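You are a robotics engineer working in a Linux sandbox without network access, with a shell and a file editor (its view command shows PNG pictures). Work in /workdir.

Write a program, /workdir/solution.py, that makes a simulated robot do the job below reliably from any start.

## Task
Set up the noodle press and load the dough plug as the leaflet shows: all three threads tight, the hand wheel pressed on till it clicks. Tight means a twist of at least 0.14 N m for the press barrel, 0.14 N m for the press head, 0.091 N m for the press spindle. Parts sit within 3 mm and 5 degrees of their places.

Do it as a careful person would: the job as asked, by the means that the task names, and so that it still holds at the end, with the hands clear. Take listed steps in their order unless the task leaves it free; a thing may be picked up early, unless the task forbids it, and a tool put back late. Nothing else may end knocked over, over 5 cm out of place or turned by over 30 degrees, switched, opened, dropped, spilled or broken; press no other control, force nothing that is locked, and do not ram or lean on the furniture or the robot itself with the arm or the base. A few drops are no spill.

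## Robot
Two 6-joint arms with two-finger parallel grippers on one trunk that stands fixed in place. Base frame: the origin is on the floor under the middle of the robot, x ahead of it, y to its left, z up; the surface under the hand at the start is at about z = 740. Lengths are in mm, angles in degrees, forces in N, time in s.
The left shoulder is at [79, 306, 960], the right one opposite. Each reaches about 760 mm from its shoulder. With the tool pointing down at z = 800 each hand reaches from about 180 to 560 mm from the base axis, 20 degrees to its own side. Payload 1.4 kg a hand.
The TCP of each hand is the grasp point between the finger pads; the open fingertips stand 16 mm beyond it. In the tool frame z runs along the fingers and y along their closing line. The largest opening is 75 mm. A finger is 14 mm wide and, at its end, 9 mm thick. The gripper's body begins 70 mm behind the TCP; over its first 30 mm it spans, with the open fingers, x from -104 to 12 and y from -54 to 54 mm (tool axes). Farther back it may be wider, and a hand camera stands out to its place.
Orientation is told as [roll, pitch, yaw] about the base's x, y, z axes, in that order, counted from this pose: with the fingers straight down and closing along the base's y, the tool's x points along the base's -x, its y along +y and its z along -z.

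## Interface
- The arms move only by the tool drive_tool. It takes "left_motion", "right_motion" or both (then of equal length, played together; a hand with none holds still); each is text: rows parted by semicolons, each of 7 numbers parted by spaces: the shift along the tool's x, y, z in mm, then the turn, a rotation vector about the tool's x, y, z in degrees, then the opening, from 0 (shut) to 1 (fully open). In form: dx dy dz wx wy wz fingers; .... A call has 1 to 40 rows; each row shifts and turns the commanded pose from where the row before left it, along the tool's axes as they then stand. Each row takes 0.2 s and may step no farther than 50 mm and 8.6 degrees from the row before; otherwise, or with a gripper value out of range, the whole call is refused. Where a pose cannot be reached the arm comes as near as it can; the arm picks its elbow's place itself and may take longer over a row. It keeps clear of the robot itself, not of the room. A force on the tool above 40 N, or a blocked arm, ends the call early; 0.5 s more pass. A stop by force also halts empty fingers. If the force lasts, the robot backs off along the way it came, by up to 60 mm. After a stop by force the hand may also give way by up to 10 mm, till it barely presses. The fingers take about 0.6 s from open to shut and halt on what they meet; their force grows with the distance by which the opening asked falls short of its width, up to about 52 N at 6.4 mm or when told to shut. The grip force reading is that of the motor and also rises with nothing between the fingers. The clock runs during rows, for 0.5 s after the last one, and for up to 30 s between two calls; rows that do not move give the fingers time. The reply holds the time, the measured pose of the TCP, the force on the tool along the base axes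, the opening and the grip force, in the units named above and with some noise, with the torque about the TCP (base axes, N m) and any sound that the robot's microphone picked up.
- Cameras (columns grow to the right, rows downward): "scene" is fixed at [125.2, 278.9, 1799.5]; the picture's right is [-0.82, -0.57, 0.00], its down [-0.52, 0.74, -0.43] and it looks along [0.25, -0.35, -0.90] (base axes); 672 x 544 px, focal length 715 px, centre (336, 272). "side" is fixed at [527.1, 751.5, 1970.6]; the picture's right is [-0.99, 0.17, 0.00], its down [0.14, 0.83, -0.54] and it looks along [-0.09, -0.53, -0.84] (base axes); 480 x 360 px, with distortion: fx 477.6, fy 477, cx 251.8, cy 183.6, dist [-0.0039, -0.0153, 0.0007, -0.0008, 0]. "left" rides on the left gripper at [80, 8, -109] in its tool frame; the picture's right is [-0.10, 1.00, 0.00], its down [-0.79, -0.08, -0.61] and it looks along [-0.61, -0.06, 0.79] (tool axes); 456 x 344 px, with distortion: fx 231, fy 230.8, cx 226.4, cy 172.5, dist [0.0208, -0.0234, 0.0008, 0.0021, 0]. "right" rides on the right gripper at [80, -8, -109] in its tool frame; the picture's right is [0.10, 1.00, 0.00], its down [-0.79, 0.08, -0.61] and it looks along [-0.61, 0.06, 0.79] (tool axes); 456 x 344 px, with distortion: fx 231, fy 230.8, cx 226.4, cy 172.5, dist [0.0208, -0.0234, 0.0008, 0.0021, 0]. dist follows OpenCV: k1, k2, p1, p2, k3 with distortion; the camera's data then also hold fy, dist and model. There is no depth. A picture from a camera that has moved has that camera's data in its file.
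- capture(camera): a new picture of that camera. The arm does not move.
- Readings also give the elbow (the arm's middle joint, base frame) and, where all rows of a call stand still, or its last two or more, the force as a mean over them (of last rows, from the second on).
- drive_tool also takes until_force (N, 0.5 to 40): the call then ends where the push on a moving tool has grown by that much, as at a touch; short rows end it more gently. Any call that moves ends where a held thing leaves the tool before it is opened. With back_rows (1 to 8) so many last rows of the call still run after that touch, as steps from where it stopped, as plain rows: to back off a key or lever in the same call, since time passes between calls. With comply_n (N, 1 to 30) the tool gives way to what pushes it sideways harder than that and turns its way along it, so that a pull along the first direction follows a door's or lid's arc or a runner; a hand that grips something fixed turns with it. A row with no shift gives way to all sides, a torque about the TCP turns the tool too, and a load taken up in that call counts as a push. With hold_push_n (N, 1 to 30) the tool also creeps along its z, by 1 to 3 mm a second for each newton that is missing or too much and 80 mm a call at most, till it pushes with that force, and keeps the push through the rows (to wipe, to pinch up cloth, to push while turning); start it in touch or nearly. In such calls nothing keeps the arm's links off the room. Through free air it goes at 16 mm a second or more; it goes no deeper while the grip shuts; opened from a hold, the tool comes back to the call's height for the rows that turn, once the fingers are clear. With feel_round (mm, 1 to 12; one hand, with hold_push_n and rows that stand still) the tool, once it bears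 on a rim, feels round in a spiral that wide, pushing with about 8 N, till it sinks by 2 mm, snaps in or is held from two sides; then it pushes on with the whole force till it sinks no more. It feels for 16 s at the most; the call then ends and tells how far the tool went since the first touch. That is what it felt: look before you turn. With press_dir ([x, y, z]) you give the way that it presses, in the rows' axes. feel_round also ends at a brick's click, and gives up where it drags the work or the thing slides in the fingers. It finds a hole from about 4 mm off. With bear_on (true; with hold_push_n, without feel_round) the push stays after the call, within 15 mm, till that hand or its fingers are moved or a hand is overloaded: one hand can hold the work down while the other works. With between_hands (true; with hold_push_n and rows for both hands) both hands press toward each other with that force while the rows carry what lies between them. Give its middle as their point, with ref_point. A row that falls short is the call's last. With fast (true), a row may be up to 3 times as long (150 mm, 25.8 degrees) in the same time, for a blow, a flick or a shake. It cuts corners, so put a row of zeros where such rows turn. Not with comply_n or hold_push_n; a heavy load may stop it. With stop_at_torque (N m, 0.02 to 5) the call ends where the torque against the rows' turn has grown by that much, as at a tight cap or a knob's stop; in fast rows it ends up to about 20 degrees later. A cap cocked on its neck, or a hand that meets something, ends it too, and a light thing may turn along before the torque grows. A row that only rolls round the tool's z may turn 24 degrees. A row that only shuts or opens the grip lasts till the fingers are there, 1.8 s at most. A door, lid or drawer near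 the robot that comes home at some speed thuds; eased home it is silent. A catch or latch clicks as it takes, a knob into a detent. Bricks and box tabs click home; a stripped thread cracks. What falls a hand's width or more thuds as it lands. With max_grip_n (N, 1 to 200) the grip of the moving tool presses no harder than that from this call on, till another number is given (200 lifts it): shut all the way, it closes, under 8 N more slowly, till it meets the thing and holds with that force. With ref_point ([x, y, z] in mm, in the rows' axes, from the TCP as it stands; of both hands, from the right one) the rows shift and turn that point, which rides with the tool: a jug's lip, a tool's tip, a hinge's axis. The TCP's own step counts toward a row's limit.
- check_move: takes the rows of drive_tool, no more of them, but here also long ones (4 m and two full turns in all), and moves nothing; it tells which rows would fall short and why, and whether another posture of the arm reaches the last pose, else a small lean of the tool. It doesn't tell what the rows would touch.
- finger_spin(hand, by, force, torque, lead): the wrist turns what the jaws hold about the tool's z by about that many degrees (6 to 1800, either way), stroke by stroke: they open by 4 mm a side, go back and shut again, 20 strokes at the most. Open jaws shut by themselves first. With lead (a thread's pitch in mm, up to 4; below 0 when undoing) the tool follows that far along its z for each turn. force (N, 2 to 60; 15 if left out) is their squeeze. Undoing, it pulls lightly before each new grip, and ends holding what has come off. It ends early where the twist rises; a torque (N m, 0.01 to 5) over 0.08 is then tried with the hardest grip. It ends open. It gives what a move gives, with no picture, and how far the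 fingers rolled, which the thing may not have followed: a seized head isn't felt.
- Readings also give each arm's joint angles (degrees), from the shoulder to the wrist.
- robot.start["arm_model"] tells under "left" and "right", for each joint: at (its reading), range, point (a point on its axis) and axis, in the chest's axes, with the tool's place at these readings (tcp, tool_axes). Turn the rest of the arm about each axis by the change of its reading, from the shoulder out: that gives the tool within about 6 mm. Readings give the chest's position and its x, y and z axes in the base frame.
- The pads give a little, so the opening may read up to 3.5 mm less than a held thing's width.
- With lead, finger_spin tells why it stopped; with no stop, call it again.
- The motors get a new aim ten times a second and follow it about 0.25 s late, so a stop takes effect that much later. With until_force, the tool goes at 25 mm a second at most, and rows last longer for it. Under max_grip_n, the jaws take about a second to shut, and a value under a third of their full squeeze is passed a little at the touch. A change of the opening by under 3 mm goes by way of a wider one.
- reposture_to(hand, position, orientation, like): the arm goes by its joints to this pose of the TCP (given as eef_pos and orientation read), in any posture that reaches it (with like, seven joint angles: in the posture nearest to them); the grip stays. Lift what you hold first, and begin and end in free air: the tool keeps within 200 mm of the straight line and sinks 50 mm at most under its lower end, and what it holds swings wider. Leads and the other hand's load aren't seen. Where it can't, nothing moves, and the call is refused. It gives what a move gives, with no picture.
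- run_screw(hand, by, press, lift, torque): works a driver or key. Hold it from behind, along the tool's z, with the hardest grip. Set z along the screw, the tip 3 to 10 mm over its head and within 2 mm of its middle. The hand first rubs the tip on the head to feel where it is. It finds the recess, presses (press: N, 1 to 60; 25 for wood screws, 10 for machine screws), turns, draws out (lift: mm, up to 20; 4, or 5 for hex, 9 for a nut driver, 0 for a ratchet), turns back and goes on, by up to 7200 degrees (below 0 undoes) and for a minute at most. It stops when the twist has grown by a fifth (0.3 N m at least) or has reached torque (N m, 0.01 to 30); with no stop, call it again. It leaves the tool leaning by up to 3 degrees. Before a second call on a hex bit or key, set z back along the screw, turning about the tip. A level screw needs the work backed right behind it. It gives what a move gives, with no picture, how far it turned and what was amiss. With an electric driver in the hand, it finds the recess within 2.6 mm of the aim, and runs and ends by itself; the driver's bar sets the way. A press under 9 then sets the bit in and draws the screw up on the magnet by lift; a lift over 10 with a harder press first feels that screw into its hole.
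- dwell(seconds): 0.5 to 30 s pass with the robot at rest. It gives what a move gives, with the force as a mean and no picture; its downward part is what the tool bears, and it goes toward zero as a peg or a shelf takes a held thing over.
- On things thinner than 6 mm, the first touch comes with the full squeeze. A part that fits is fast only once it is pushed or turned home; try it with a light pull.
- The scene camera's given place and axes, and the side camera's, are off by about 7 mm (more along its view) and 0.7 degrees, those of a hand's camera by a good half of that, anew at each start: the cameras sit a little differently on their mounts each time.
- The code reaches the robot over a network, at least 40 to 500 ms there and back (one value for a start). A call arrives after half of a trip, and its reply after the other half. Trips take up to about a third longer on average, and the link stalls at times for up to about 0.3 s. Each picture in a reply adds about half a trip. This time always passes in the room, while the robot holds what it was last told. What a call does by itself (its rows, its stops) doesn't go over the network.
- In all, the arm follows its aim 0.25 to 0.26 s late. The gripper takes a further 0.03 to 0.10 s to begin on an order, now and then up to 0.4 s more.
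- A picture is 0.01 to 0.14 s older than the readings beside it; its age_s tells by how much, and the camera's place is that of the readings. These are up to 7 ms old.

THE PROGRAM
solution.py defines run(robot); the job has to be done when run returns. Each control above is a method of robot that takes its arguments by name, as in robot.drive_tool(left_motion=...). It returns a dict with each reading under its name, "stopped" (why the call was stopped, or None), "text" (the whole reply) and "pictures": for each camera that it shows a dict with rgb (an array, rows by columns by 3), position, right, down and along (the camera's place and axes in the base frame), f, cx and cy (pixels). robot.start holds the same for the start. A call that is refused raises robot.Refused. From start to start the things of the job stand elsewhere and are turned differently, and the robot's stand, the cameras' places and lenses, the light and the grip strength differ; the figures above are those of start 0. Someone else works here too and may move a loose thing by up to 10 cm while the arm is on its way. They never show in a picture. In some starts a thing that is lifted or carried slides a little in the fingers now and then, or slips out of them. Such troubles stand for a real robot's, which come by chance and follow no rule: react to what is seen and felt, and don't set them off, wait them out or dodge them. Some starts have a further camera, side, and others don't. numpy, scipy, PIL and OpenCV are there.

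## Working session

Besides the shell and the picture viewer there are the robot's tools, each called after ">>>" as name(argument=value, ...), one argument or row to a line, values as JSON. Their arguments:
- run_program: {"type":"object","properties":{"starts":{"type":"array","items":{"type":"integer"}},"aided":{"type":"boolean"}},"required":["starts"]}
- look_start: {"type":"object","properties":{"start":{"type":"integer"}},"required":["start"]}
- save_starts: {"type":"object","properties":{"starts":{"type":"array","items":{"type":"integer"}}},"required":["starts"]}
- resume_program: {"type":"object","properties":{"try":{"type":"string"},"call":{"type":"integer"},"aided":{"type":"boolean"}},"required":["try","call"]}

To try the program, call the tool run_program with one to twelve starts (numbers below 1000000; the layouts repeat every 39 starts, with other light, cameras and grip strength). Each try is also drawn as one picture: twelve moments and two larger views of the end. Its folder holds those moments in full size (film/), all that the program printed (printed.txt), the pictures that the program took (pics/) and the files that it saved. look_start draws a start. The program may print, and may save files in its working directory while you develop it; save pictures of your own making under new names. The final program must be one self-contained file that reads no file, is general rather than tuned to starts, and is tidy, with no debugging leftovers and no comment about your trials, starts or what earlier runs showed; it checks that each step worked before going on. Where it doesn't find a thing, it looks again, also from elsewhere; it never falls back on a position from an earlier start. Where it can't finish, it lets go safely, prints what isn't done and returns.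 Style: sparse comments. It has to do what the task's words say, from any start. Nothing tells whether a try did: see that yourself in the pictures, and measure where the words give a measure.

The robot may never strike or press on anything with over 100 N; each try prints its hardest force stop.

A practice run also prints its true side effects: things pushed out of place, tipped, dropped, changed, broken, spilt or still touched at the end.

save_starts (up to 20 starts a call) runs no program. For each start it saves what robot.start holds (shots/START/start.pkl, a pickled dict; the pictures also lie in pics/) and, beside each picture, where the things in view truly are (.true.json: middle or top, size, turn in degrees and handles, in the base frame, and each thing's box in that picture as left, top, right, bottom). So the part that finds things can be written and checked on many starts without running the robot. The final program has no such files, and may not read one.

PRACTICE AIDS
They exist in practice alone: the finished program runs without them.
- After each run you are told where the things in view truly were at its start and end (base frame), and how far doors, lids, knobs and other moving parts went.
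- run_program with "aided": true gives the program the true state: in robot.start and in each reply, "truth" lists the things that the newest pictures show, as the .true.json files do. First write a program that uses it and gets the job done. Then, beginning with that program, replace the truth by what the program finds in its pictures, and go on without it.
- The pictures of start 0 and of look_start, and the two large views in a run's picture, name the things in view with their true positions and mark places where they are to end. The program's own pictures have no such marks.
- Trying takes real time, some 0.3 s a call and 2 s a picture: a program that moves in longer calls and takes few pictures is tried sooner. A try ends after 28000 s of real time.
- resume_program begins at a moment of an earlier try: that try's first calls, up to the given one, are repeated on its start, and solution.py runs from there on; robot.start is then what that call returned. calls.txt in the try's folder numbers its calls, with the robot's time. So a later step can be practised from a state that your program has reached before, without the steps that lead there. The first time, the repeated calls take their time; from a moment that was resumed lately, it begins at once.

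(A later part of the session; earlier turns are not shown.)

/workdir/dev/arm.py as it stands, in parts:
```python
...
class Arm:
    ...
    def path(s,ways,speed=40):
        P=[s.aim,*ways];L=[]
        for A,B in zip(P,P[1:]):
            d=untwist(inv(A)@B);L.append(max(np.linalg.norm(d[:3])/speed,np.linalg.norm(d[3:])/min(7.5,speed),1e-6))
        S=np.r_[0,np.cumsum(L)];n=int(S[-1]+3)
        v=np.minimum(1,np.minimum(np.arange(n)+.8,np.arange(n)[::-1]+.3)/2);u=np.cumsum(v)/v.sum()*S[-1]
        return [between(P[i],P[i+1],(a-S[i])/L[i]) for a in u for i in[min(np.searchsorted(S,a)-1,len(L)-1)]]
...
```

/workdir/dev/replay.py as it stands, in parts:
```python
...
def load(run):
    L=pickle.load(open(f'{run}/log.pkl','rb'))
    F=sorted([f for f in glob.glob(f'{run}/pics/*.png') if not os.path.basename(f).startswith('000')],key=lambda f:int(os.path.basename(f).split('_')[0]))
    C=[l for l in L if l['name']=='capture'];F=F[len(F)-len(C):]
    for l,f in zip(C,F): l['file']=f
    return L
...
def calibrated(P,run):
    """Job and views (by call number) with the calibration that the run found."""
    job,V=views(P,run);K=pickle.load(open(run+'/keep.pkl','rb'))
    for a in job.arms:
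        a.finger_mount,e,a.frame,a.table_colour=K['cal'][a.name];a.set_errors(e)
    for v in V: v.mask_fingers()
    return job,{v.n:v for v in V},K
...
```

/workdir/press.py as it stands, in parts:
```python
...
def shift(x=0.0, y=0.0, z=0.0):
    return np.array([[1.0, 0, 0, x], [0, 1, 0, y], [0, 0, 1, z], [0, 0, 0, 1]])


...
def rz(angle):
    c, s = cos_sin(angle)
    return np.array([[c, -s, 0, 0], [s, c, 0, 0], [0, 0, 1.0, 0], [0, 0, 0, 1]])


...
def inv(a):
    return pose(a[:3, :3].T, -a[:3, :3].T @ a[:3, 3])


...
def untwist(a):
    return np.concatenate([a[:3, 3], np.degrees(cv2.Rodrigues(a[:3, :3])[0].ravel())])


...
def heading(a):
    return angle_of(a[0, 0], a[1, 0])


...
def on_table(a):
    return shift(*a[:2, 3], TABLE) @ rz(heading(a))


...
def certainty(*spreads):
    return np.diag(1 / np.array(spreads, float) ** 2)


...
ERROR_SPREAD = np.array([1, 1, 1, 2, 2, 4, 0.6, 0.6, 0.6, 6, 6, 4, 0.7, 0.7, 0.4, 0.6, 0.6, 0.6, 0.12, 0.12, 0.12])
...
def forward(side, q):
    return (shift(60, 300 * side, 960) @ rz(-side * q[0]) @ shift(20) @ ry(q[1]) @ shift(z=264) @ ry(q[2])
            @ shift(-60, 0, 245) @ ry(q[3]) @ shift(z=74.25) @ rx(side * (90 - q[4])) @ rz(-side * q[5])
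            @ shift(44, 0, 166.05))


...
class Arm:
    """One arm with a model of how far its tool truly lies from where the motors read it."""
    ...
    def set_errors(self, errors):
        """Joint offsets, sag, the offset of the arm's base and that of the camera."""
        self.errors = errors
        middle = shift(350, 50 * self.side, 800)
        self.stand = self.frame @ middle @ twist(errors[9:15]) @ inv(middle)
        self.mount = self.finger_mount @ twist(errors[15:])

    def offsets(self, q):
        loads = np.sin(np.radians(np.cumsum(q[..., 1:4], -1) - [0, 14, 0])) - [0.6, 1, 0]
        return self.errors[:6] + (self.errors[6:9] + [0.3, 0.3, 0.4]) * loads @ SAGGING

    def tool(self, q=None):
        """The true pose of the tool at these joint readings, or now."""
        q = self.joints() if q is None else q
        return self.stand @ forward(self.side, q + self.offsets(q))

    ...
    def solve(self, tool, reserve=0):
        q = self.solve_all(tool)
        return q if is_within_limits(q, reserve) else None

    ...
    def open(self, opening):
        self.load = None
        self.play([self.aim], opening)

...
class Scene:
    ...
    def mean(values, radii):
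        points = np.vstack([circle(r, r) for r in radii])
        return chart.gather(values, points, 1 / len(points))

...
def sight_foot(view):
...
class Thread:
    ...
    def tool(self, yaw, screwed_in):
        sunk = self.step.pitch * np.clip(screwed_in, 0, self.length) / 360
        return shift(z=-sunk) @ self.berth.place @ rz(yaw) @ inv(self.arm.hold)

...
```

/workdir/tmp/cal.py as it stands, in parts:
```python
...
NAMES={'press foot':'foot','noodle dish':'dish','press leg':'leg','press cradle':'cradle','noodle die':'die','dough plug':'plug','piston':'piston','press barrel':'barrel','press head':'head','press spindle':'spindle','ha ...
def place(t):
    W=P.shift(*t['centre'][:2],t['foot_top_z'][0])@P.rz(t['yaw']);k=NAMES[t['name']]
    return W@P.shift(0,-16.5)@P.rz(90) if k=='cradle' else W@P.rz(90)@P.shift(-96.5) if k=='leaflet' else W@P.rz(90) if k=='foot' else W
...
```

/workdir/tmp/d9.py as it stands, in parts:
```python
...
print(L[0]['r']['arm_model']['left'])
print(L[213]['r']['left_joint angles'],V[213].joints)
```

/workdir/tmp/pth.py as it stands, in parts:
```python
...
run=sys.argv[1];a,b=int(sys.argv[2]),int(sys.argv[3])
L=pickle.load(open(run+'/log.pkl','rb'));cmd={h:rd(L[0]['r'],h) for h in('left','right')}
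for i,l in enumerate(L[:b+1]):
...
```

View /workdir/runs/036_start25/pics/000_scene.png

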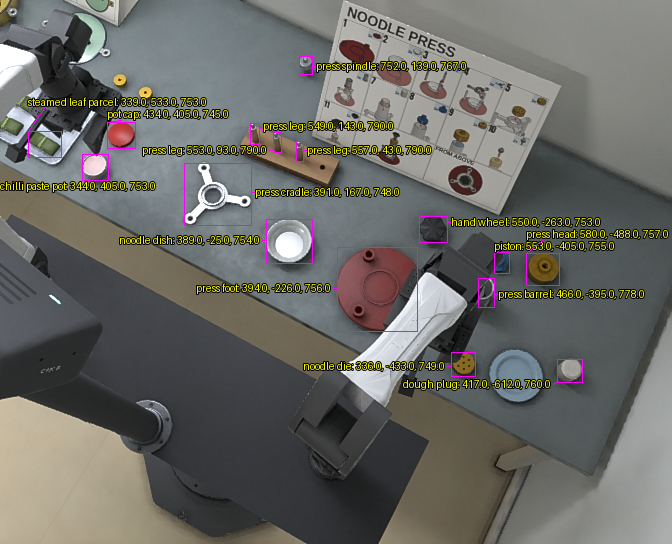

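```bash
cd /workdir && sed -n 1,18p runs/035_start25/trace.txt | cut -c1-260; grep -h "calibrate" runs/035_start*/trace.txt | sed 's/.*calibrate//' | sed 's/\[[^]]*\]//' | cut -c1-170; python tmp/plan.py 25
```

```text
  35   55.9   calibrate right n12 [1 334 2 5 422 3 1 4 0 2 7 4] [-0.0 0.6 0.1 1.9 -2.1 -0.5 -0.1 0.0 0.1 0.3 -0.0 -1.1 -0.2 -0.9 0.0 0.3 0.2 -0.6 -0.1 0.0 -0.0]
  70  115.8   calibrate left n12 [5 6 21 12 6 1 1 4 2 2 2 2] [-0.1 0.9 -0.4 -4.1 -0.5 1.8 -0.1 -0.2 -0.1 -0.0 0.4 4.1 -0.4 -0.7 0.0 -0.1 0.1 -1.2 -0.1 0.0 0.0]
 170  342.2   prepare cpu78 leaflet [627.0 -165.4 740.0] y3 l0.0 platform 149
      foot [383.6 -220.2 740.0] y48 l0.0 true[394 -226 740] t0 err[-10.4 5.8 0.0]
      rack [540.1 78.6 740.0] y96 l0.0 
      head [571.7 -483.1 740.0] y-0 l0.0 true[580 -488 740] t0 err[-8.3 4.9 0.0]
      die [326.5 -428.4 740.0] y0 l0.0 true[336 -433 740] t0 err[-9.5 4.6 0.0]
      cradle [392.5 170.3 740.0] y49 l0.0 true[407 164 740] t0 err[-14.6 6.7 0.0]
      dish [378.6 -17.6 740.0] y0 l0.0 true[389 -25 740] t0 err[-10.4 7.4 0.0]
      saucer [355.6 -524.8 740.0] y-0 l0.0 
      barrel [454.5 -388.3 740.0] y0 l0.0 true[466 -395 740] t0 err[-11.5 6.7 0.0]
      wheel [540.9 -255.7 740.0] y24 l0.0 true[550 -263 740] t0 err[-9.1 7.3 0.0]
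      plug [408.0 -606.7 740.0] y0 l0.0 true[417 -612 740] t0 err[-9.0 5.3 0.0]
      piston [545.4 -399.0 740.0] y-0 l0.0 true[553 -405 740] t0 err[-7.6 6.0 0.0]
      spindle [738.5 149.7 740.0] y-0 l0.0 true[752 139 740] t0 err[-13.5 10.7 0.0]
      leg [538.5 103.4 746.0] y96 l0.0 true[553 93 746] t0 err[-14.5 10.4 0.0]
      leg [534.0 153.1 746.0] y96 l0.0 true[549 143 746] t0 err[-15.0 10.1 0.0]
      leg [544.4 51.3 746.0] y96 l0.0 true[557 43 746] t0 err[-12.6 8.3 0.0]
 right n12  [-0.0 1.0 -0.3 -0.7 1.1 0.6 -0.1 -0.3 0.3 -0.1 -0.0 3.6 0.2 -1.1 -0.0 -0.6 0.3 -0.8 -0.0 -0.1 -0.0]
 left n13  [0.0 1.0 0.2 2.2 1.1 2.1 0.1 -0.3 0.1 0.0 -0.2 3.9 -0.3 -1.1 -0.0 -0.2 -0.0 -1.0 -0.0 -0.1 -0.1]
 right n13  [-0.0 0.8 0.9 4.8 -0.6 4.1 0.3 -0.2 0.4 0.5 0.2 -0.6 -0.2 -1.1 0.0 -0.1 -0.1 -0.3 0.0 -0.0 0.0]
 left n13  [-0.0 1.1 0.6 -1.1 0.0 -0.9 0.0 -0.1 -0.1 -0.0 0.0 5.9 -0.1 -1.4 0.0 -0.2 0.1 -1.1 -0.2 -0.1 -0.0]
 right n11  [-0.0 0.6 0.4 -3.7 1.5 3.0 -0.1 -0.2 -0.2 -0.3 -0.2 4.4 -0.1 -0.9 -0.0 -0.3 0.1 -0.4 -0.2 -0.1 -0.1]
 left n13  [-0.1 1.6 0.1 -1.4 -0.4 0.1 -0.1 -0.3 0.2 -0.0 0.0 6.7 -0.2 -1.7 0.0 0.2 0.4 -0.8 -0.1 -0.0 -0.1]
 right n12  [0.0 0.6 1.1 3.9 -0.5 0.0 -0.1 -0.3 0.2 0.3 0.4 1.9 -0.1 -1.0 0.0 -0.1 -0.0 -0.4 -0.1 -0.0 0.0]
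 left n12  [0.0 0.8 0.2 -4.3 2.2 -0.1 0.2 -0.1 -0.2 -0.4 0.1 5.3 -0.2 -1.1 -0.0 -0.0 -0.1 -0.6 -0.2 0.0 0.0]
 right n12  [-0.0 0.3 0.5 -3.5 1.0 -1.1 0.1 0.1 0.1 -0.2 -0.2 3.3 0.0 -0.7 -0.0 -0.3 0.7 -0.5 -0.1 -0.1 -0.0]
 left n12  [0.1 1.8 -0.5 6.7 2.0 0.9 0.1 -0.4 0.5 0.1 -0.7 -1.0 0.2 -1.3 0.0 -0.4 0.6 0.1 -0.1 -0.1 -0.0]
 right n12  [-0.0 0.6 0.9 3.3 -1.3 4.8 -0.2 -0.0 0.4 0.3 0.3 1.6 -0.1 -1.2 -0.0 0.3 0.7 0.4 -0.1 0.0 -0.0]
 left n10  [0.0 0.1 0.8 -0.5 1.3 3.2 0.2 -0.0 0.2 -0.1 -0.1 0.8 0.1 -0.8 -0.0 -0.4 0.4 0.1 -0.2 -0.1 0.0]
 right n11  [-0.0 0.9 0.3 0.9 -0.7 1.5 -0.3 0.2 0.3 0.1 0.1 3.6 0.0 -1.1 -0.0 0.4 0.8 0.4 -0.1 0.0 -0.0]
 left n11  [-0.0 0.9 0.5 -1.0 -1.3 0.1 -0.1 -0.1 0.2 0.1 0.0 4.8 0.0 -0.9 -0.0 -0.5 0.5 -0.1 -0.1 -0.0 0.0]
 right n12  [-0.0 0.6 0.1 1.9 -2.1 -0.5 -0.1 0.0 0.1 0.3 -0.0 -1.1 -0.2 -0.9 0.0 0.3 0.2 -0.6 -0.1 0.0 -0.0]
 left n12  [-0.1 0.9 -0.4 -4.1 -0.5 1.8 -0.1 -0.2 -0.1 -0.0 0.4 4.1 -0.4 -0.7 0.0 -0.1 0.1 -1.2 -0.1 0.0 0.0]
 right n11  [0.0 0.6 1.2 0.9 1.7 -4.2 -0.3 0.4 0.3 0.0 0.3 4.1 -0.0 -1.1 -0.0 0.5 0.3 -0.2 -0.1 0.0 -0.1]
 left n11  [-0.1 1.1 0.7 -1.5 -1.0 -0.9 -0.0 0.0 0.4 0.0 0.0 5.7 0.1 -1.5 0.0 0.0 0.8 -0.1 -0.1 -0.1 -0.1]
 right n11  [-0.1 0.4 0.7 2.1 -4.1 0.5 0.1 -0.1 0.3 0.4 -0.1 -1.2 -0.8 -0.7 -0.0 -0.2 0.3 -0.1 -0.0 -0.0 0.0]
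 left n11  [-0.0 0.7 0.2 -3.3 0.2 2.3 0.1 -0.1 0.1 -0.2 0.2 4.5 -0.1 -1.0 -0.0 -0.2 0.2 -0.7 -0.1 -0.1 -0.0]
 right n12  [-0.0 0.6 0.9 2.3 0.1 -1.7 0.2 -0.3 0.3 0.2 0.2 1.7 -0.3 -1.1 -0.0 0.3 0.4 0.3 -0.1 0.0 -0.0]
 left n12  [-0.0 1.1 0.9 1.1 -1.2 -1.2 -0.0 -0.1 0.3 0.2 -0.2 5.5 -0.1 -1.4 0.0 -0.2 0.3 -0.3 -0.1 -0.1 -0.1]
 right n11  [-0.0 0.8 1.0 0.7 -1.8 -1.4 0.1 -0.2 0.1 0.2 0.1 4.5 -0.0 -1.2 0.0 -0.0 0.7 0.2 -0.2 -0.0 -0.0]
 left n13  [-0.0 0.9 0.2 -2.1 0.2 1.1 0.1 -0.2 0.0 -0.1 0.1 4.4 -0.3 -1.2 0.0 -0.2 0.1 -1.1 -0.2 -0.1 -0.1]
25 [ 394. -226.] t295 spin (12)R l60/9.8 r20/3.1[140] T5
```

```bash
cd /workdir && python - <<'EOF'
import pickle
s=pickle.load(open('shots/0/start.pkl','rb'))
for j in s['arm_model']['left']['joints'] if 'joints' in s['arm_model']['left'] else s['arm_model']['left'].items(): print(j)
EOF
cat > tmp/cs.py <<'EOF'
# cache sightings
import sys,glob,pickle;sys.path[:0]=['/workdir','/workdir/dev','/workdir/tmp']
import press as P,numpy as np,re
from replay import *
from cal import NAMES,place
out={}
for run in sorted(sum((glob.glob(f'runs/{r}_start*') for r in sys.argv[2:]),[])):
    try: job,V,K=calibrated(P,run)
    except Exception as e: print(run,e);continue
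    ns=[int(l.split()[0]) for l in open(run+'/trace.txt') if ' calibrate ' in l]
    d={'views':[], 'cal':K['cal']}
    for a in job.arms: a.frame=np.eye(4);a.set_errors(0*a.errors)
    for n,v in V.items():
        if n<=ns[-1]:
            f=P.sight_foot(v)
            T=[place(t) for t in v.truth or [] if NAMES.get(t['name'])=='foot']
            if f and T: d['views'].append((v.arm.name,v.joints,f.pose,f.information,T[0]))
    out[run]=d;print(run,len(d['views']),flush=True)
pickle.dump(out,open(sys.argv[1],'wb'))
EOF
(python tmp/cs.py tmp/cs1.pkl 035 >tmp/o1 &  python tmp/cs.py tmp/cs2.pkl 034 >tmp/o2; wait); cat tmp/o1 tmp/o2 | tr '\n' ' '
```

```text
('at', [-17.28, 6.45, 0.0, 103.33, 70.36, 90.71, -17.35])
('range', [[-148.0, 173.0], [-88.0, 118.0], [0.0, 0.0], [2.0, 175.0], [-88.0, 88.0], [2.0, 178.0], [-118.0, 118.0]])
('point', [[60.0, 300.0, -40.9], [79.1, 305.9, 0.0], [79.1, 305.9, 0.0], [107.4, 314.7, 262.3], [346.9, 389.2, 235.9], [384.5, 400.9, 161.8], [346.6, 389.6, 126.6]])
('axis', [[0.0, 0.0, -1.0], [-0.2971, 0.9549, 0.0], [0.0, 0.0, 0.0], [-0.2971, 0.9549, 0.0], [-0.2971, 0.9549, 0.0], [0.9549, 0.2971, -0.0024], [0.006, -0.0112, 0.9999]])
('slides', [False, False, False, False, False, False, False])
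('tcp', [301.8, 391.1, -4.1])
('tool_axes', [[-1.0, 0.0012, 0.006], [0.0013, 0.9999, 0.0112], [-0.006, 0.0112, -0.9999]])
runs/035_start14 25 runs/035_start15 26 runs/035_start18 24 runs/035_start20 21 runs/035_start21 24 runs/035_start22 22 runs/035_start23 22 runs/035_start25 24 runs/035_start3 22 runs/035_start33 23 runs/035_start5 24 runs/035_start9 25 runs/034_start1 22 runs/034_start13 24 runs/034_start14 25 runs/034_start15 26 runs/034_start16 23 runs/034_start17 22 runs/034_start18 24 runs/034_start19 24 runs/034_start22 22 runs/034_start4 23 runs/034_start8 26 runs/034_start9 25 
```

```bash
cd /workdir && cat > tmp/cj.py <<'EOF'
import sys,pickle;sys.path[:0]=['/workdir','/workdir/dev','/workdir/tmp']
import press as P,numpy as np
from press import *
np.set_printoptions(suppress=True,precision=1,linewidth=200)
D={**pickle.load(open('tmp/cs1.pkl','rb')),**pickle.load(open('tmp/cs2.pkl','rb'))}
def mk(name,cal):
    a=P.Arm.__new__(P.Arm);a.name=name;a.side=1 if name=='left' else -1;a.frame=np.eye(4);a.finger_mount=cal[name][0];a.set_errors(np.zeros(21));return a
def calib(a,S,place,sp=P.ERROR_SPREAD,fp=(50,50,50),mean=0):
    def misfits(x):
        a.set_errors(x[:-3]);there=place@shift(*x[-3:-1])@rz(x[-1])
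        gaps=[inv(a.tool(q)@a.mount@p)@there for q,p,i in S]
        return np.array([untwist(g@rz(-120*round(heading(g)/120))) for g in gaps])
    noise=np.diag([.3,.3,.3,.02,.02,.02]);W=np.array([i@np.linalg.inv(np.eye(6)+noise@i) for q,p,i in S])
    m=np.r_[np.zeros(21)+mean,0,0,0];x=m.copy();prior=certainty(*sp,*fp)
    for tol in (1000,200,50,12,12,12):
        e=misfits(x);J=np.stack([(misfits(x+.01*s)-e)*100 for s in np.eye(len(x))],2)
        sc=np.einsum('ni,nij,nj->n',e,W,e);w=np.einsum('nik,nij,n->nkj',J,W,1/(1+sc/tol));H=prior+(w@J).sum(0)
        x=x-np.linalg.solve(H,prior@(x-m)+np.einsum('nkj,nj->k',w,e))
    a.set_errors(x[:-3])
    return x,place@shift(*x[-3:-1])@rz(x[-1]),np.linalg.inv(H),(12*np.log1p(sc/12)).sum(),(x-m)@prior@(x-m)
if __name__=='__main__':
  X={'left':[],'right':[]}
  for run,d in D.items():
    t=run[5:]
    for name in ('right','left'):
        a=mk(name,d['cal']);S=[v[1:4] for v in d['views'] if v[0]==name];T=on_table([v[4] for v in d['views'] if v[0]==name][-1])
        x,pl,C,c,pr=calib(a,S,T)
        t+=' | %s err %s sd %s c%.0f+%.0f'%(name[0],np.r_[(pl-T)[:2,3],x[-1]],np.sqrt(np.diag(C)[-3:]),c,pr)
        x,pl,C,c,pr=calib(a,S,T,fp=(.5,.5,1));t+=' fix c%.0f+%.0f'%(c,pr);X[name].append(x)
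    print(t,T[:2,3].round())
  for n in X: print(n,np.mean(X[n],0),'\n     ',np.std(X[n],0))
EOF
python tmp/cj.py
```

```text
035_start14 | r err [ 3.  -3.9 -0.1] sd [7.8 7.8 1.1] c80+9 fix c80+9 | l err [-8.9  2.   0.9] sd [8.8 7.8 1.1] c51+12 fix c51+15 [393. -55.]
035_start15 | r err [-26.3   4.1  -0.4] sd [7.2 8.2 1.1] c47+12 fix c47+29 | l err [-2.2  0.3 -0.2] sd [8.8 8.5 1.1] c51+14 fix c51+14 [418. -74.]
035_start18 | r err [14.4 -2.1 -0.4] sd [ 8.3 10.   1.1] c79+13 fix c79+17 | l err [-0.1 -1.7  0.1] sd [ 7.5 10.   1.1] c63+15 fix c63+16 [523.  21.]
035_start20 | r err [-23.5   1.9   0.3] sd [7.5 7.3 1.1] c32+11 fix c32+22 | l err [16.7  6.8  0.7] sd [8.1 8.6 1.1] c36+15 fix c36+19 [360. -71.]
035_start21 | r err [12.5 -4.4  0.1] sd [8.3 7.  1.1] c39+9 fix c39+13 | l err [-24.6   3.1   0.9] sd [8.2 8.9 1.1] c55+24 fix c55+39 [ 392. -105.]
035_start22 | r err [-18.9   6.   -0.7] sd [6.8 7.2 1.1] c41+13 fix c41+22 | l err [-0.9  0.9  0. ] sd [9.3 6.6 1.1] c27+7 fix c27+7 [272. -82.]
035_start23 | r err [-8.4  1.7  0.1] sd [7.9 7.  1.1] c54+8 fix c54+10 | l err [-3.6 -4.  -0.5] sd [8.  7.  1.1] c37+8 fix c37+8 [270.  -3.]
035_start25 | r err [-11.1   5.2   0.1] sd [6.6 7.9 1.1] c108+7 fix c108+10 | l err [16.2 -6.1 -0.4] sd [9.8 9.7 1.1] c46+13 fix c46+20 [ 394. -226.]
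035_start3 | r err [-10.5  -5.9  -0.3] sd [7.5 7.1 1.1] c42+10 fix c42+14 | l err [-1.9 -2.2 -0.5] sd [8.3 7.4 1.1] c66+14 fix c66+14 [300. -40.]
035_start33 | r err [-18.8  11.8   1.1] sd [8.3 7.5 1.1] c80+11 fix c80+17 | l err [10.1 -1.5  0.1] sd [7.6 8.6 1.1] c24+9 fix c24+11 [380. -11.]
035_start5 | r err [-13.8  -1.5  -0.8] sd [8.1 7.6 1.1] c37+8 fix c38+13 | l err [-14.8  -1.6  -0.6] sd [7.7 7.7 1.1] c45+12 fix c45+16 [354.  15.]
035_start9 | r err [-10.9   3.4   0.7] sd [7.  8.5 1.1] c35+14 fix c35+16 | l err [ 6.1 -1.4  0.4] sd [8.9 9.4 1.1] c50+13 fix c50+14 [ 443. -120.]
034_start1 | r err [ 0. -5. -1.] sd [8.3 7.1 1.1] c33+8 fix c33+9 | l err [-4.7 -2.2 -0.3] sd [7.4 8.  1.1] c35+8 fix c35+8 [336.   0.]
034_start13 | r err [  2.9 -10.9  -0.5] sd [7.  8.5 1.1] c35+13 fix c35+15 | l err [-13.2   4.1   0.4] sd [8.8 8.3 1.1] c53+13 fix c53+18 [408. -81.]
034_start14 | r err [ 2.9 -3.9 -0.1] sd [7.8 7.8 1.1] c49+9 fix c49+9 | l err [-9.5  2.2  0.9] sd [8.8 7.8 1.1] c40+11 fix c40+14 [393. -55.]
034_start15 | r err [-26.3   4.6  -0.3] sd [7.2 8.2 1.1] c48+12 fix c48+28 | l err [0.1 0.5 0.7] sd [8.8 8.6 1.1] c187+49 fix c187+50 [418. -74.]
034_start16 | r err [ 2.7 -0.8 -0.3] sd [7.9 6.4 1.1] c43+3 fix c43+3 | l err [-8.9  0.2 -0.5] sd [ 8.1 10.2  1.1] c54+11 fix c54+12 [ 365. -198.]
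034_start17 | r err [ 2.6 -2.4 -0.1] sd [7.3 7.8 1.1] c32+11 fix c32+11 | l err [-8.5 -3.6 -0.3] sd [8.5 7.2 1.1] c41+10 fix c41+12 [328. -32.]
034_start18 | r err [14.4 -2.5 -0.4] sd [ 8.3 10.   1.1] c68+13 fix c68+16 | l err [-0.4 -1.5  0.1] sd [ 7.5 10.   1.1] c57+15 fix c57+15 [523.  21.]
034_start19 | r err [ 0.3 -1.3 -0.2] sd [6.7 7.4 1.1] c29+3 fix c29+3 | l err [ 2.9  3.  -0.3] sd [9.4 7.7 1.1] c37+8 fix c38+9 [ 322. -137.]
034_start22 | r err [-19.    5.9  -0.7] sd [6.8 7.2 1.1] c35+13 fix c35+22 | l err [-1.   0.8  0. ] sd [9.3 6.6 1.1] c33+8 fix c33+8 [272. -82.]
034_start4 | r err [5.  7.  0.3] sd [7.7 7.9 1.1] c34+12 fix c34+14 | l err [-21.1  -0.3  -0.6] sd [7.9 6.6 1.1] c42+12 fix c43+21 [295.  33.]
034_start8 | r err [-9.6 -1.1  0.4] sd [7.5 8.4 1.1] c39+7 fix c39+9 | l err [20.  -4.  -0.1] sd [ 7.9 11.5  1.1] c66+16 fix c66+25 [ 483. -173.]
034_start9 | r err [-10.8   3.5   0.8] sd [7.  8.5 1.1] c34+12 fix c34+15 | l err [ 6.  -1.4  0.4] sd [8.9 9.4 1.1] c45+13 fix c45+14 [ 443. -120.]
left [-0.1  0.9  0.4 -0.6  0.1  0.3  0.1 -0.2  0.2  1.6  0.1  4.6 -0.1 -1.1 -0.  -0.2  0.3 -0.5 -0.1 -0.1 -0.  -0.   0.   0.1] 
      [0.5 0.4 0.5 2.5 1.  2.1 0.1 0.2 0.2 7.9 3.7 3.2 0.2 0.3 0.  0.2 0.4 0.5 0.  0.1 0.1 0.  0.  0.5]
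right [-0.2  0.6  0.5  0.5 -0.1  0.6 -0.  -0.1  0.2  5.3  0.4  2.4 -0.1 -0.9  0.1  0.   0.3 -0.2 -0.1 -0.  -0.  -0.  -0.  -0.2] 
      [0.7 0.3 0.4 2.6 1.7 2.4 0.2 0.2 0.2 9.7 3.  2.3 0.2 0.3 0.1 0.4 0.3 0.4 0.1 0.1 0.  0.1 0.  0.5]
```

```bash
cd /workdir && cat > tmp/cj2.py <<'EOF'
from cj import *
def variant(kind):
    def tool(self,q):
        o=self.offsets(q)
        A=forward(self.side,q+o)
        if kind=='B':
            o2=o.copy();o2[3:]-=self.errors[3:6]
            A[:3,3]=forward(self.side,q+o2)[:3,3]
        if kind=='C':
            q0=np.array([0,17,90,73,90,0.]);A[:3,3]-=forward(self.side,q0+self.errors[:6]*[0,0,0,1,1,1])[:3,3]-forward(self.side,q0)[:3,3]
        if kind=='D':
            q0=np.array([30,17,90,73,90,0.]);A[:3,3]-=forward(self.side,q0+self.errors[:6]*[0,0,0,1,1,1])[:3,3]-forward(self.side,q0)[:3,3]
        return self.stand@A
    P.Arm.tool=tool
for kind in 'ABCD':
  variant(kind)
  for bs in (6,2):
    sp=P.ERROR_SPREAD.copy();sp[9:11]=bs
    X=[];cs=[];E=[]
    for run,d in D.items():
      if run[5:8]=='034' and run.replace('034','035') in D: continue
      for name in ('right','left'):
        a=mk(name,d['cal']);S=[v[1:4] for v in d['views'] if v[0]==name];T=on_table([v[4] for v in d['views'] if v[0]==name][-1])
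        x,pl,C,c,pr=calib(a,S,T,sp,fp=(.5,.5,1));X.append(x);cs.append((c,pr))
        x,pl,C,c,pr=calib(a,S,T,sp);E.append((pl-T)[:2,3])
    print(kind,bs,np.mean(cs,0),'free err',np.mean(E,0),np.std(E,0),'\n   ',np.mean(X,0),'\n   ',np.std(X,0),flush=True)
EOF
cd /workdir && PYTHONPATH=tmp python tmp/cj2.py
```

```text
Traceback (most recent call last):
  File "/workdir/tmp/cj2.py", line 1, in <module>
    from cj import *
  File "/workdir/tmp/cj.py", line 2, in <module>
    import press as P,numpy as np
  File "/workdir/press.py", line 10, in <module>
    import cv2
ModuleNotFoundError: No module named 'cv2'
```

```bash
cd /workdir && python tmp/cj2.py
```

```text
A 6 [47.5 14.6] free err [-4.  -0.2] [11.8  4.3] 
    [-0.2  0.8  0.4 -0.1 -0.   0.1  0.  -0.1  0.2  3.3  0.4  3.2 -0.1 -1.   0.  -0.1  0.3 -0.4 -0.1 -0.  -0.  -0.   0.  -0.1] 
    [0.6 0.4 0.5 2.6 1.5 2.2 0.2 0.2 0.2 9.  3.7 2.3 0.2 0.3 0.1 0.3 0.3 0.5 0.1 0.1 0.  0.1 0.  0.6]
A 2 [49.5 27.1] free err [-4.  -0.2] [12.   4.4] 
    [-0.4  0.8  0.4 -0.1 -0.   0.1 -0.  -0.1  0.2  2.   0.5  3.3 -0.1 -1.   0.1 -0.1  0.2 -0.4 -0.1 -0.  -0.  -0.   0.  -0.1] 
    [1.1 0.5 0.4 2.6 1.5 2.2 0.2 0.2 0.2 5.3 3.9 2.3 0.2 0.3 0.3 0.3 0.3 0.6 0.1 0.1 0.  0.3 0.3 1.1]
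B 6 [84.9 21.7] free err [-4.  -0.3] [10.7  2. ] 
    [-0.2  0.6  0.3  0.3 -0.   0.1  0.2 -0.2  0.3  3.3  0.3  1.6 -0.1 -1.1  0.  -0.1  0.2 -0.3 -0.1 -0.  -0.  -0.   0.  -0. ] 
    [0.5 0.4 2.1 1.3 1.8 2.3 0.3 0.3 0.4 8.  2.5 5.3 0.5 0.5 0.1 0.9 0.4 0.5 0.1 0.1 0.1 0.1 0.  0.5]
B 2 [88.1 28.2] free err [-4.  -0.3] [10.8  2. ] 
    [-0.4  0.6  0.2  0.3 -0.   0.1  0.1 -0.2  0.3  1.8  0.3  1.5 -0.1 -1.1  0.1 -0.1  0.2 -0.3 -0.1 -0.  -0.  -0.1  0.  -0. ] 
    [1.  0.4 1.8 1.5 1.8 2.3 0.3 0.3 0.4 4.3 3.  5.  0.4 0.5 0.3 0.9 0.4 0.6 0.1 0.1 0.1 0.3 0.2 1. ]
C 6 [47.5 11.6] free err [-4.6 -0.5] [3.4 1. ] 
    [-0.2  0.8  0.4 -0.1 -0.   0.1  0.  -0.1  0.2  3.3  0.1  3.3 -0.1 -1.   0.  -0.1  0.3 -0.4 -0.1 -0.  -0.  -0.   0.   0. ] 
    [0.3 0.4 0.4 2.7 1.5 2.2 0.2 0.2 0.2 2.2 1.7 2.  0.2 0.3 0.  0.3 0.3 0.5 0.1 0.1 0.  0.  0.  0.3]
C 2 [48.6 12.6] free err [-4.7 -0.5] [3.4 1. ] 
    [-0.3  0.8  0.2  0.1 -0.   0.1  0.  -0.2  0.3  1.5  0.   2.6 -0.1 -1.   0.  -0.1  0.3 -0.4 -0.1 -0.  -0.  -0.1  0.   0.1] 
    [0.3 0.4 0.3 2.8 1.5 2.2 0.2 0.2 0.2 1.2 1.5 1.8 0.2 0.3 0.1 0.3 0.3 0.5 0.1 0.1 0.  0.1 0.1 0.5]
D 6 [47.5 12.1] free err [-4.5  0.6] [3.2 5.6] 
    [-0.2  0.8  0.4 -0.1 -0.   0.1  0.  -0.1  0.2  3.4 -0.7  3.3 -0.1 -1.   0.  -0.1  0.3 -0.4 -0.1 -0.  -0.  -0.   0.  -0. ] 
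    [0.4 0.4 0.4 2.7 1.5 2.2 0.2 0.2 0.2 2.  4.1 2.  0.2 0.3 0.1 0.3 0.3 0.4 0.1 0.1 0.  0.  0.  0.4]
D 2 [49.3 13.5] free err [-4.5  0.7] [3.3 5.6] 
    [-0.4  0.8  0.1  0.2 -0.   0.1  0.  -0.2  0.3  1.4 -0.4  2.4 -0.1 -1.   0.1 -0.   0.3 -0.4 -0.1 -0.  -0.  -0.1  0.  -0. ] 
    [0.7 0.4 0.5 2.5 1.5 2.2 0.2 0.2 0.2 1.1 1.9 2.  0.2 0.3 0.2 0.3 0.3 0.4 0.1 0.1 0.  0.1 0.1 0.7]
```

```bash
cd /workdir && cat > tmp/cj3.py <<'EOF'
from cj import *
Q0={}
for run in D:
    L=pickle.load(open(run+'/log.pkl','rb'))[0]['r']
    for n in ('left','right'): Q0[run,n]=np.delete(np.array(L[n+'_joint angles']),2)
def variant(kind):
    def tool(self,q):
        A=forward(self.side,q+self.offsets(q))
        q0=self.q0 if 's' in kind else np.array([0,17,90,73,90,0.]) if 'n' in kind else np.array([0,30,95,55,90,0.])
        o=self.errors[:6]*[0,0,0,1,1,1] if 'w' in kind else self.errors[:6] if 'a' in kind else self.offsets(q0)
        A[:3,3]-=forward(self.side,q0+o)[:3,3]-forward(self.side,q0)[:3,3]
        return self.stand@A
    P.Arm.tool=tool
for kind in ('nw','na','sw','sa','lw','la'):
    variant(kind)
    sp=P.ERROR_SPREAD.copy();sp[9:11]=4
    X=[];cs=[];E=[]
    for run,d in D.items():
      if run[5:8]=='034' and run.replace('034','035') in D: continue
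      for name in ('right','left'):
        a=mk(name,d['cal']);a.q0=Q0[run,name];S=[v[1:4] for v in d['views'] if v[0]==name];T=on_table([v[4] for v in d['views'] if v[0]==name][-1])
        x,pl,C,c,pr=calib(a,S,T,sp,fp=(.5,.5,1));X.append(x);cs.append((c,pr))
        x,pl,C,c,pr=calib(a,S,T,sp);E.append((pl-T)[:2,3])
    print(kind,np.mean(cs,0),'free err',np.mean(E,0),np.std(E,0),'\n   ',np.mean(X,0),'\n   ',np.std(X,0),flush=True)
EOF
python tmp/cj3.py
```

```text
nw [47.7 11.9] free err [-4.6 -0.5] [3.4 1. ] 
    [-0.3  0.8  0.3 -0.  -0.   0.1  0.  -0.1  0.2  2.7  0.1  3.1 -0.1 -1.   0.  -0.1  0.3 -0.4 -0.1 -0.  -0.  -0.   0.   0. ] 
    [0.3 0.4 0.4 2.7 1.5 2.2 0.2 0.2 0.2 1.8 1.8 1.9 0.2 0.3 0.1 0.3 0.3 0.5 0.1 0.1 0.  0.  0.  0.4]
na [46.5 11.1] free err [-3.2 -0.5] [2.6 1.1] 
    [-0.3  0.9  0.5 -0.3 -0.   0.1 -0.1 -0.1  0.1  1.6  0.5 -1.6 -0.1 -1.1  0.  -0.   0.2 -0.4 -0.1 -0.  -0.  -0.  -0.   0. ] 
    [0.3 0.4 0.5 2.7 1.5 2.2 0.2 0.2 0.2 1.  1.  0.8 0.2 0.4 0.  0.3 0.3 0.5 0.1 0.1 0.  0.  0.  0.3]
sw [47.7 12.4] free err [-4.6 -0.3] [3.5 3.9] 
    [-0.3  0.8  0.3 -0.  -0.   0.1  0.  -0.1  0.2  2.7 -0.   3.1 -0.1 -1.   0.  -0.1  0.3 -0.4 -0.1 -0.  -0.  -0.   0.   0. ] 
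    [0.4 0.4 0.4 2.7 1.5 2.2 0.2 0.2 0.2 2.2 2.7 2.  0.2 0.3 0.1 0.3 0.3 0.5 0.1 0.1 0.  0.  0.  0.4]
sa [46.6 12.1] free err [-3.8 -0.4] [2.8 4.1] 
    [-0.3  0.9  0.5 -0.3 -0.   0.1 -0.1 -0.1  0.1  2.3  0.2 -1.2 -0.1 -1.1  0.  -0.1  0.2 -0.4 -0.1 -0.  -0.  -0.   0.   0. ] 
    [0.3 0.4 0.5 2.7 1.5 2.2 0.2 0.2 0.2 1.7 3.7 1.  0.2 0.4 0.1 0.3 0.3 0.5 0.1 0.1 0.  0.  0.1 0.4]
lw [47.7 11.9] free err [-4.6 -0.5] [3.4 1. ] 
    [-0.3  0.8  0.3 -0.  -0.   0.1  0.  -0.1  0.2  2.7  0.1  3.1 -0.1 -1.   0.  -0.1  0.3 -0.4 -0.1 -0.  -0.  -0.   0.   0. ] 
    [0.3 0.4 0.4 2.7 1.5 2.2 0.2 0.2 0.2 1.8 1.8 1.9 0.2 0.3 0.1 0.3 0.3 0.5 0.1 0.1 0.  0.  0.  0.4]
la [46.4 11. ] free err [-0.9 -0.5] [2.3 1.1] 
    [-0.1  1.   0.5 -0.4 -0.   0.1 -0.1 -0.1  0.1  0.4  0.5 -2.1 -0.1 -1.1  0.  -0.   0.2 -0.3 -0.1 -0.  -0.  -0.  -0.   0. ] 
    [0.3 0.4 0.5 2.7 1.5 2.2 0.2 0.2 0.2 0.7 0.9 0.8 0.2 0.4 0.  0.3 0.3 0.5 0.1 0.1 0.  0.  0.  0.3]
```

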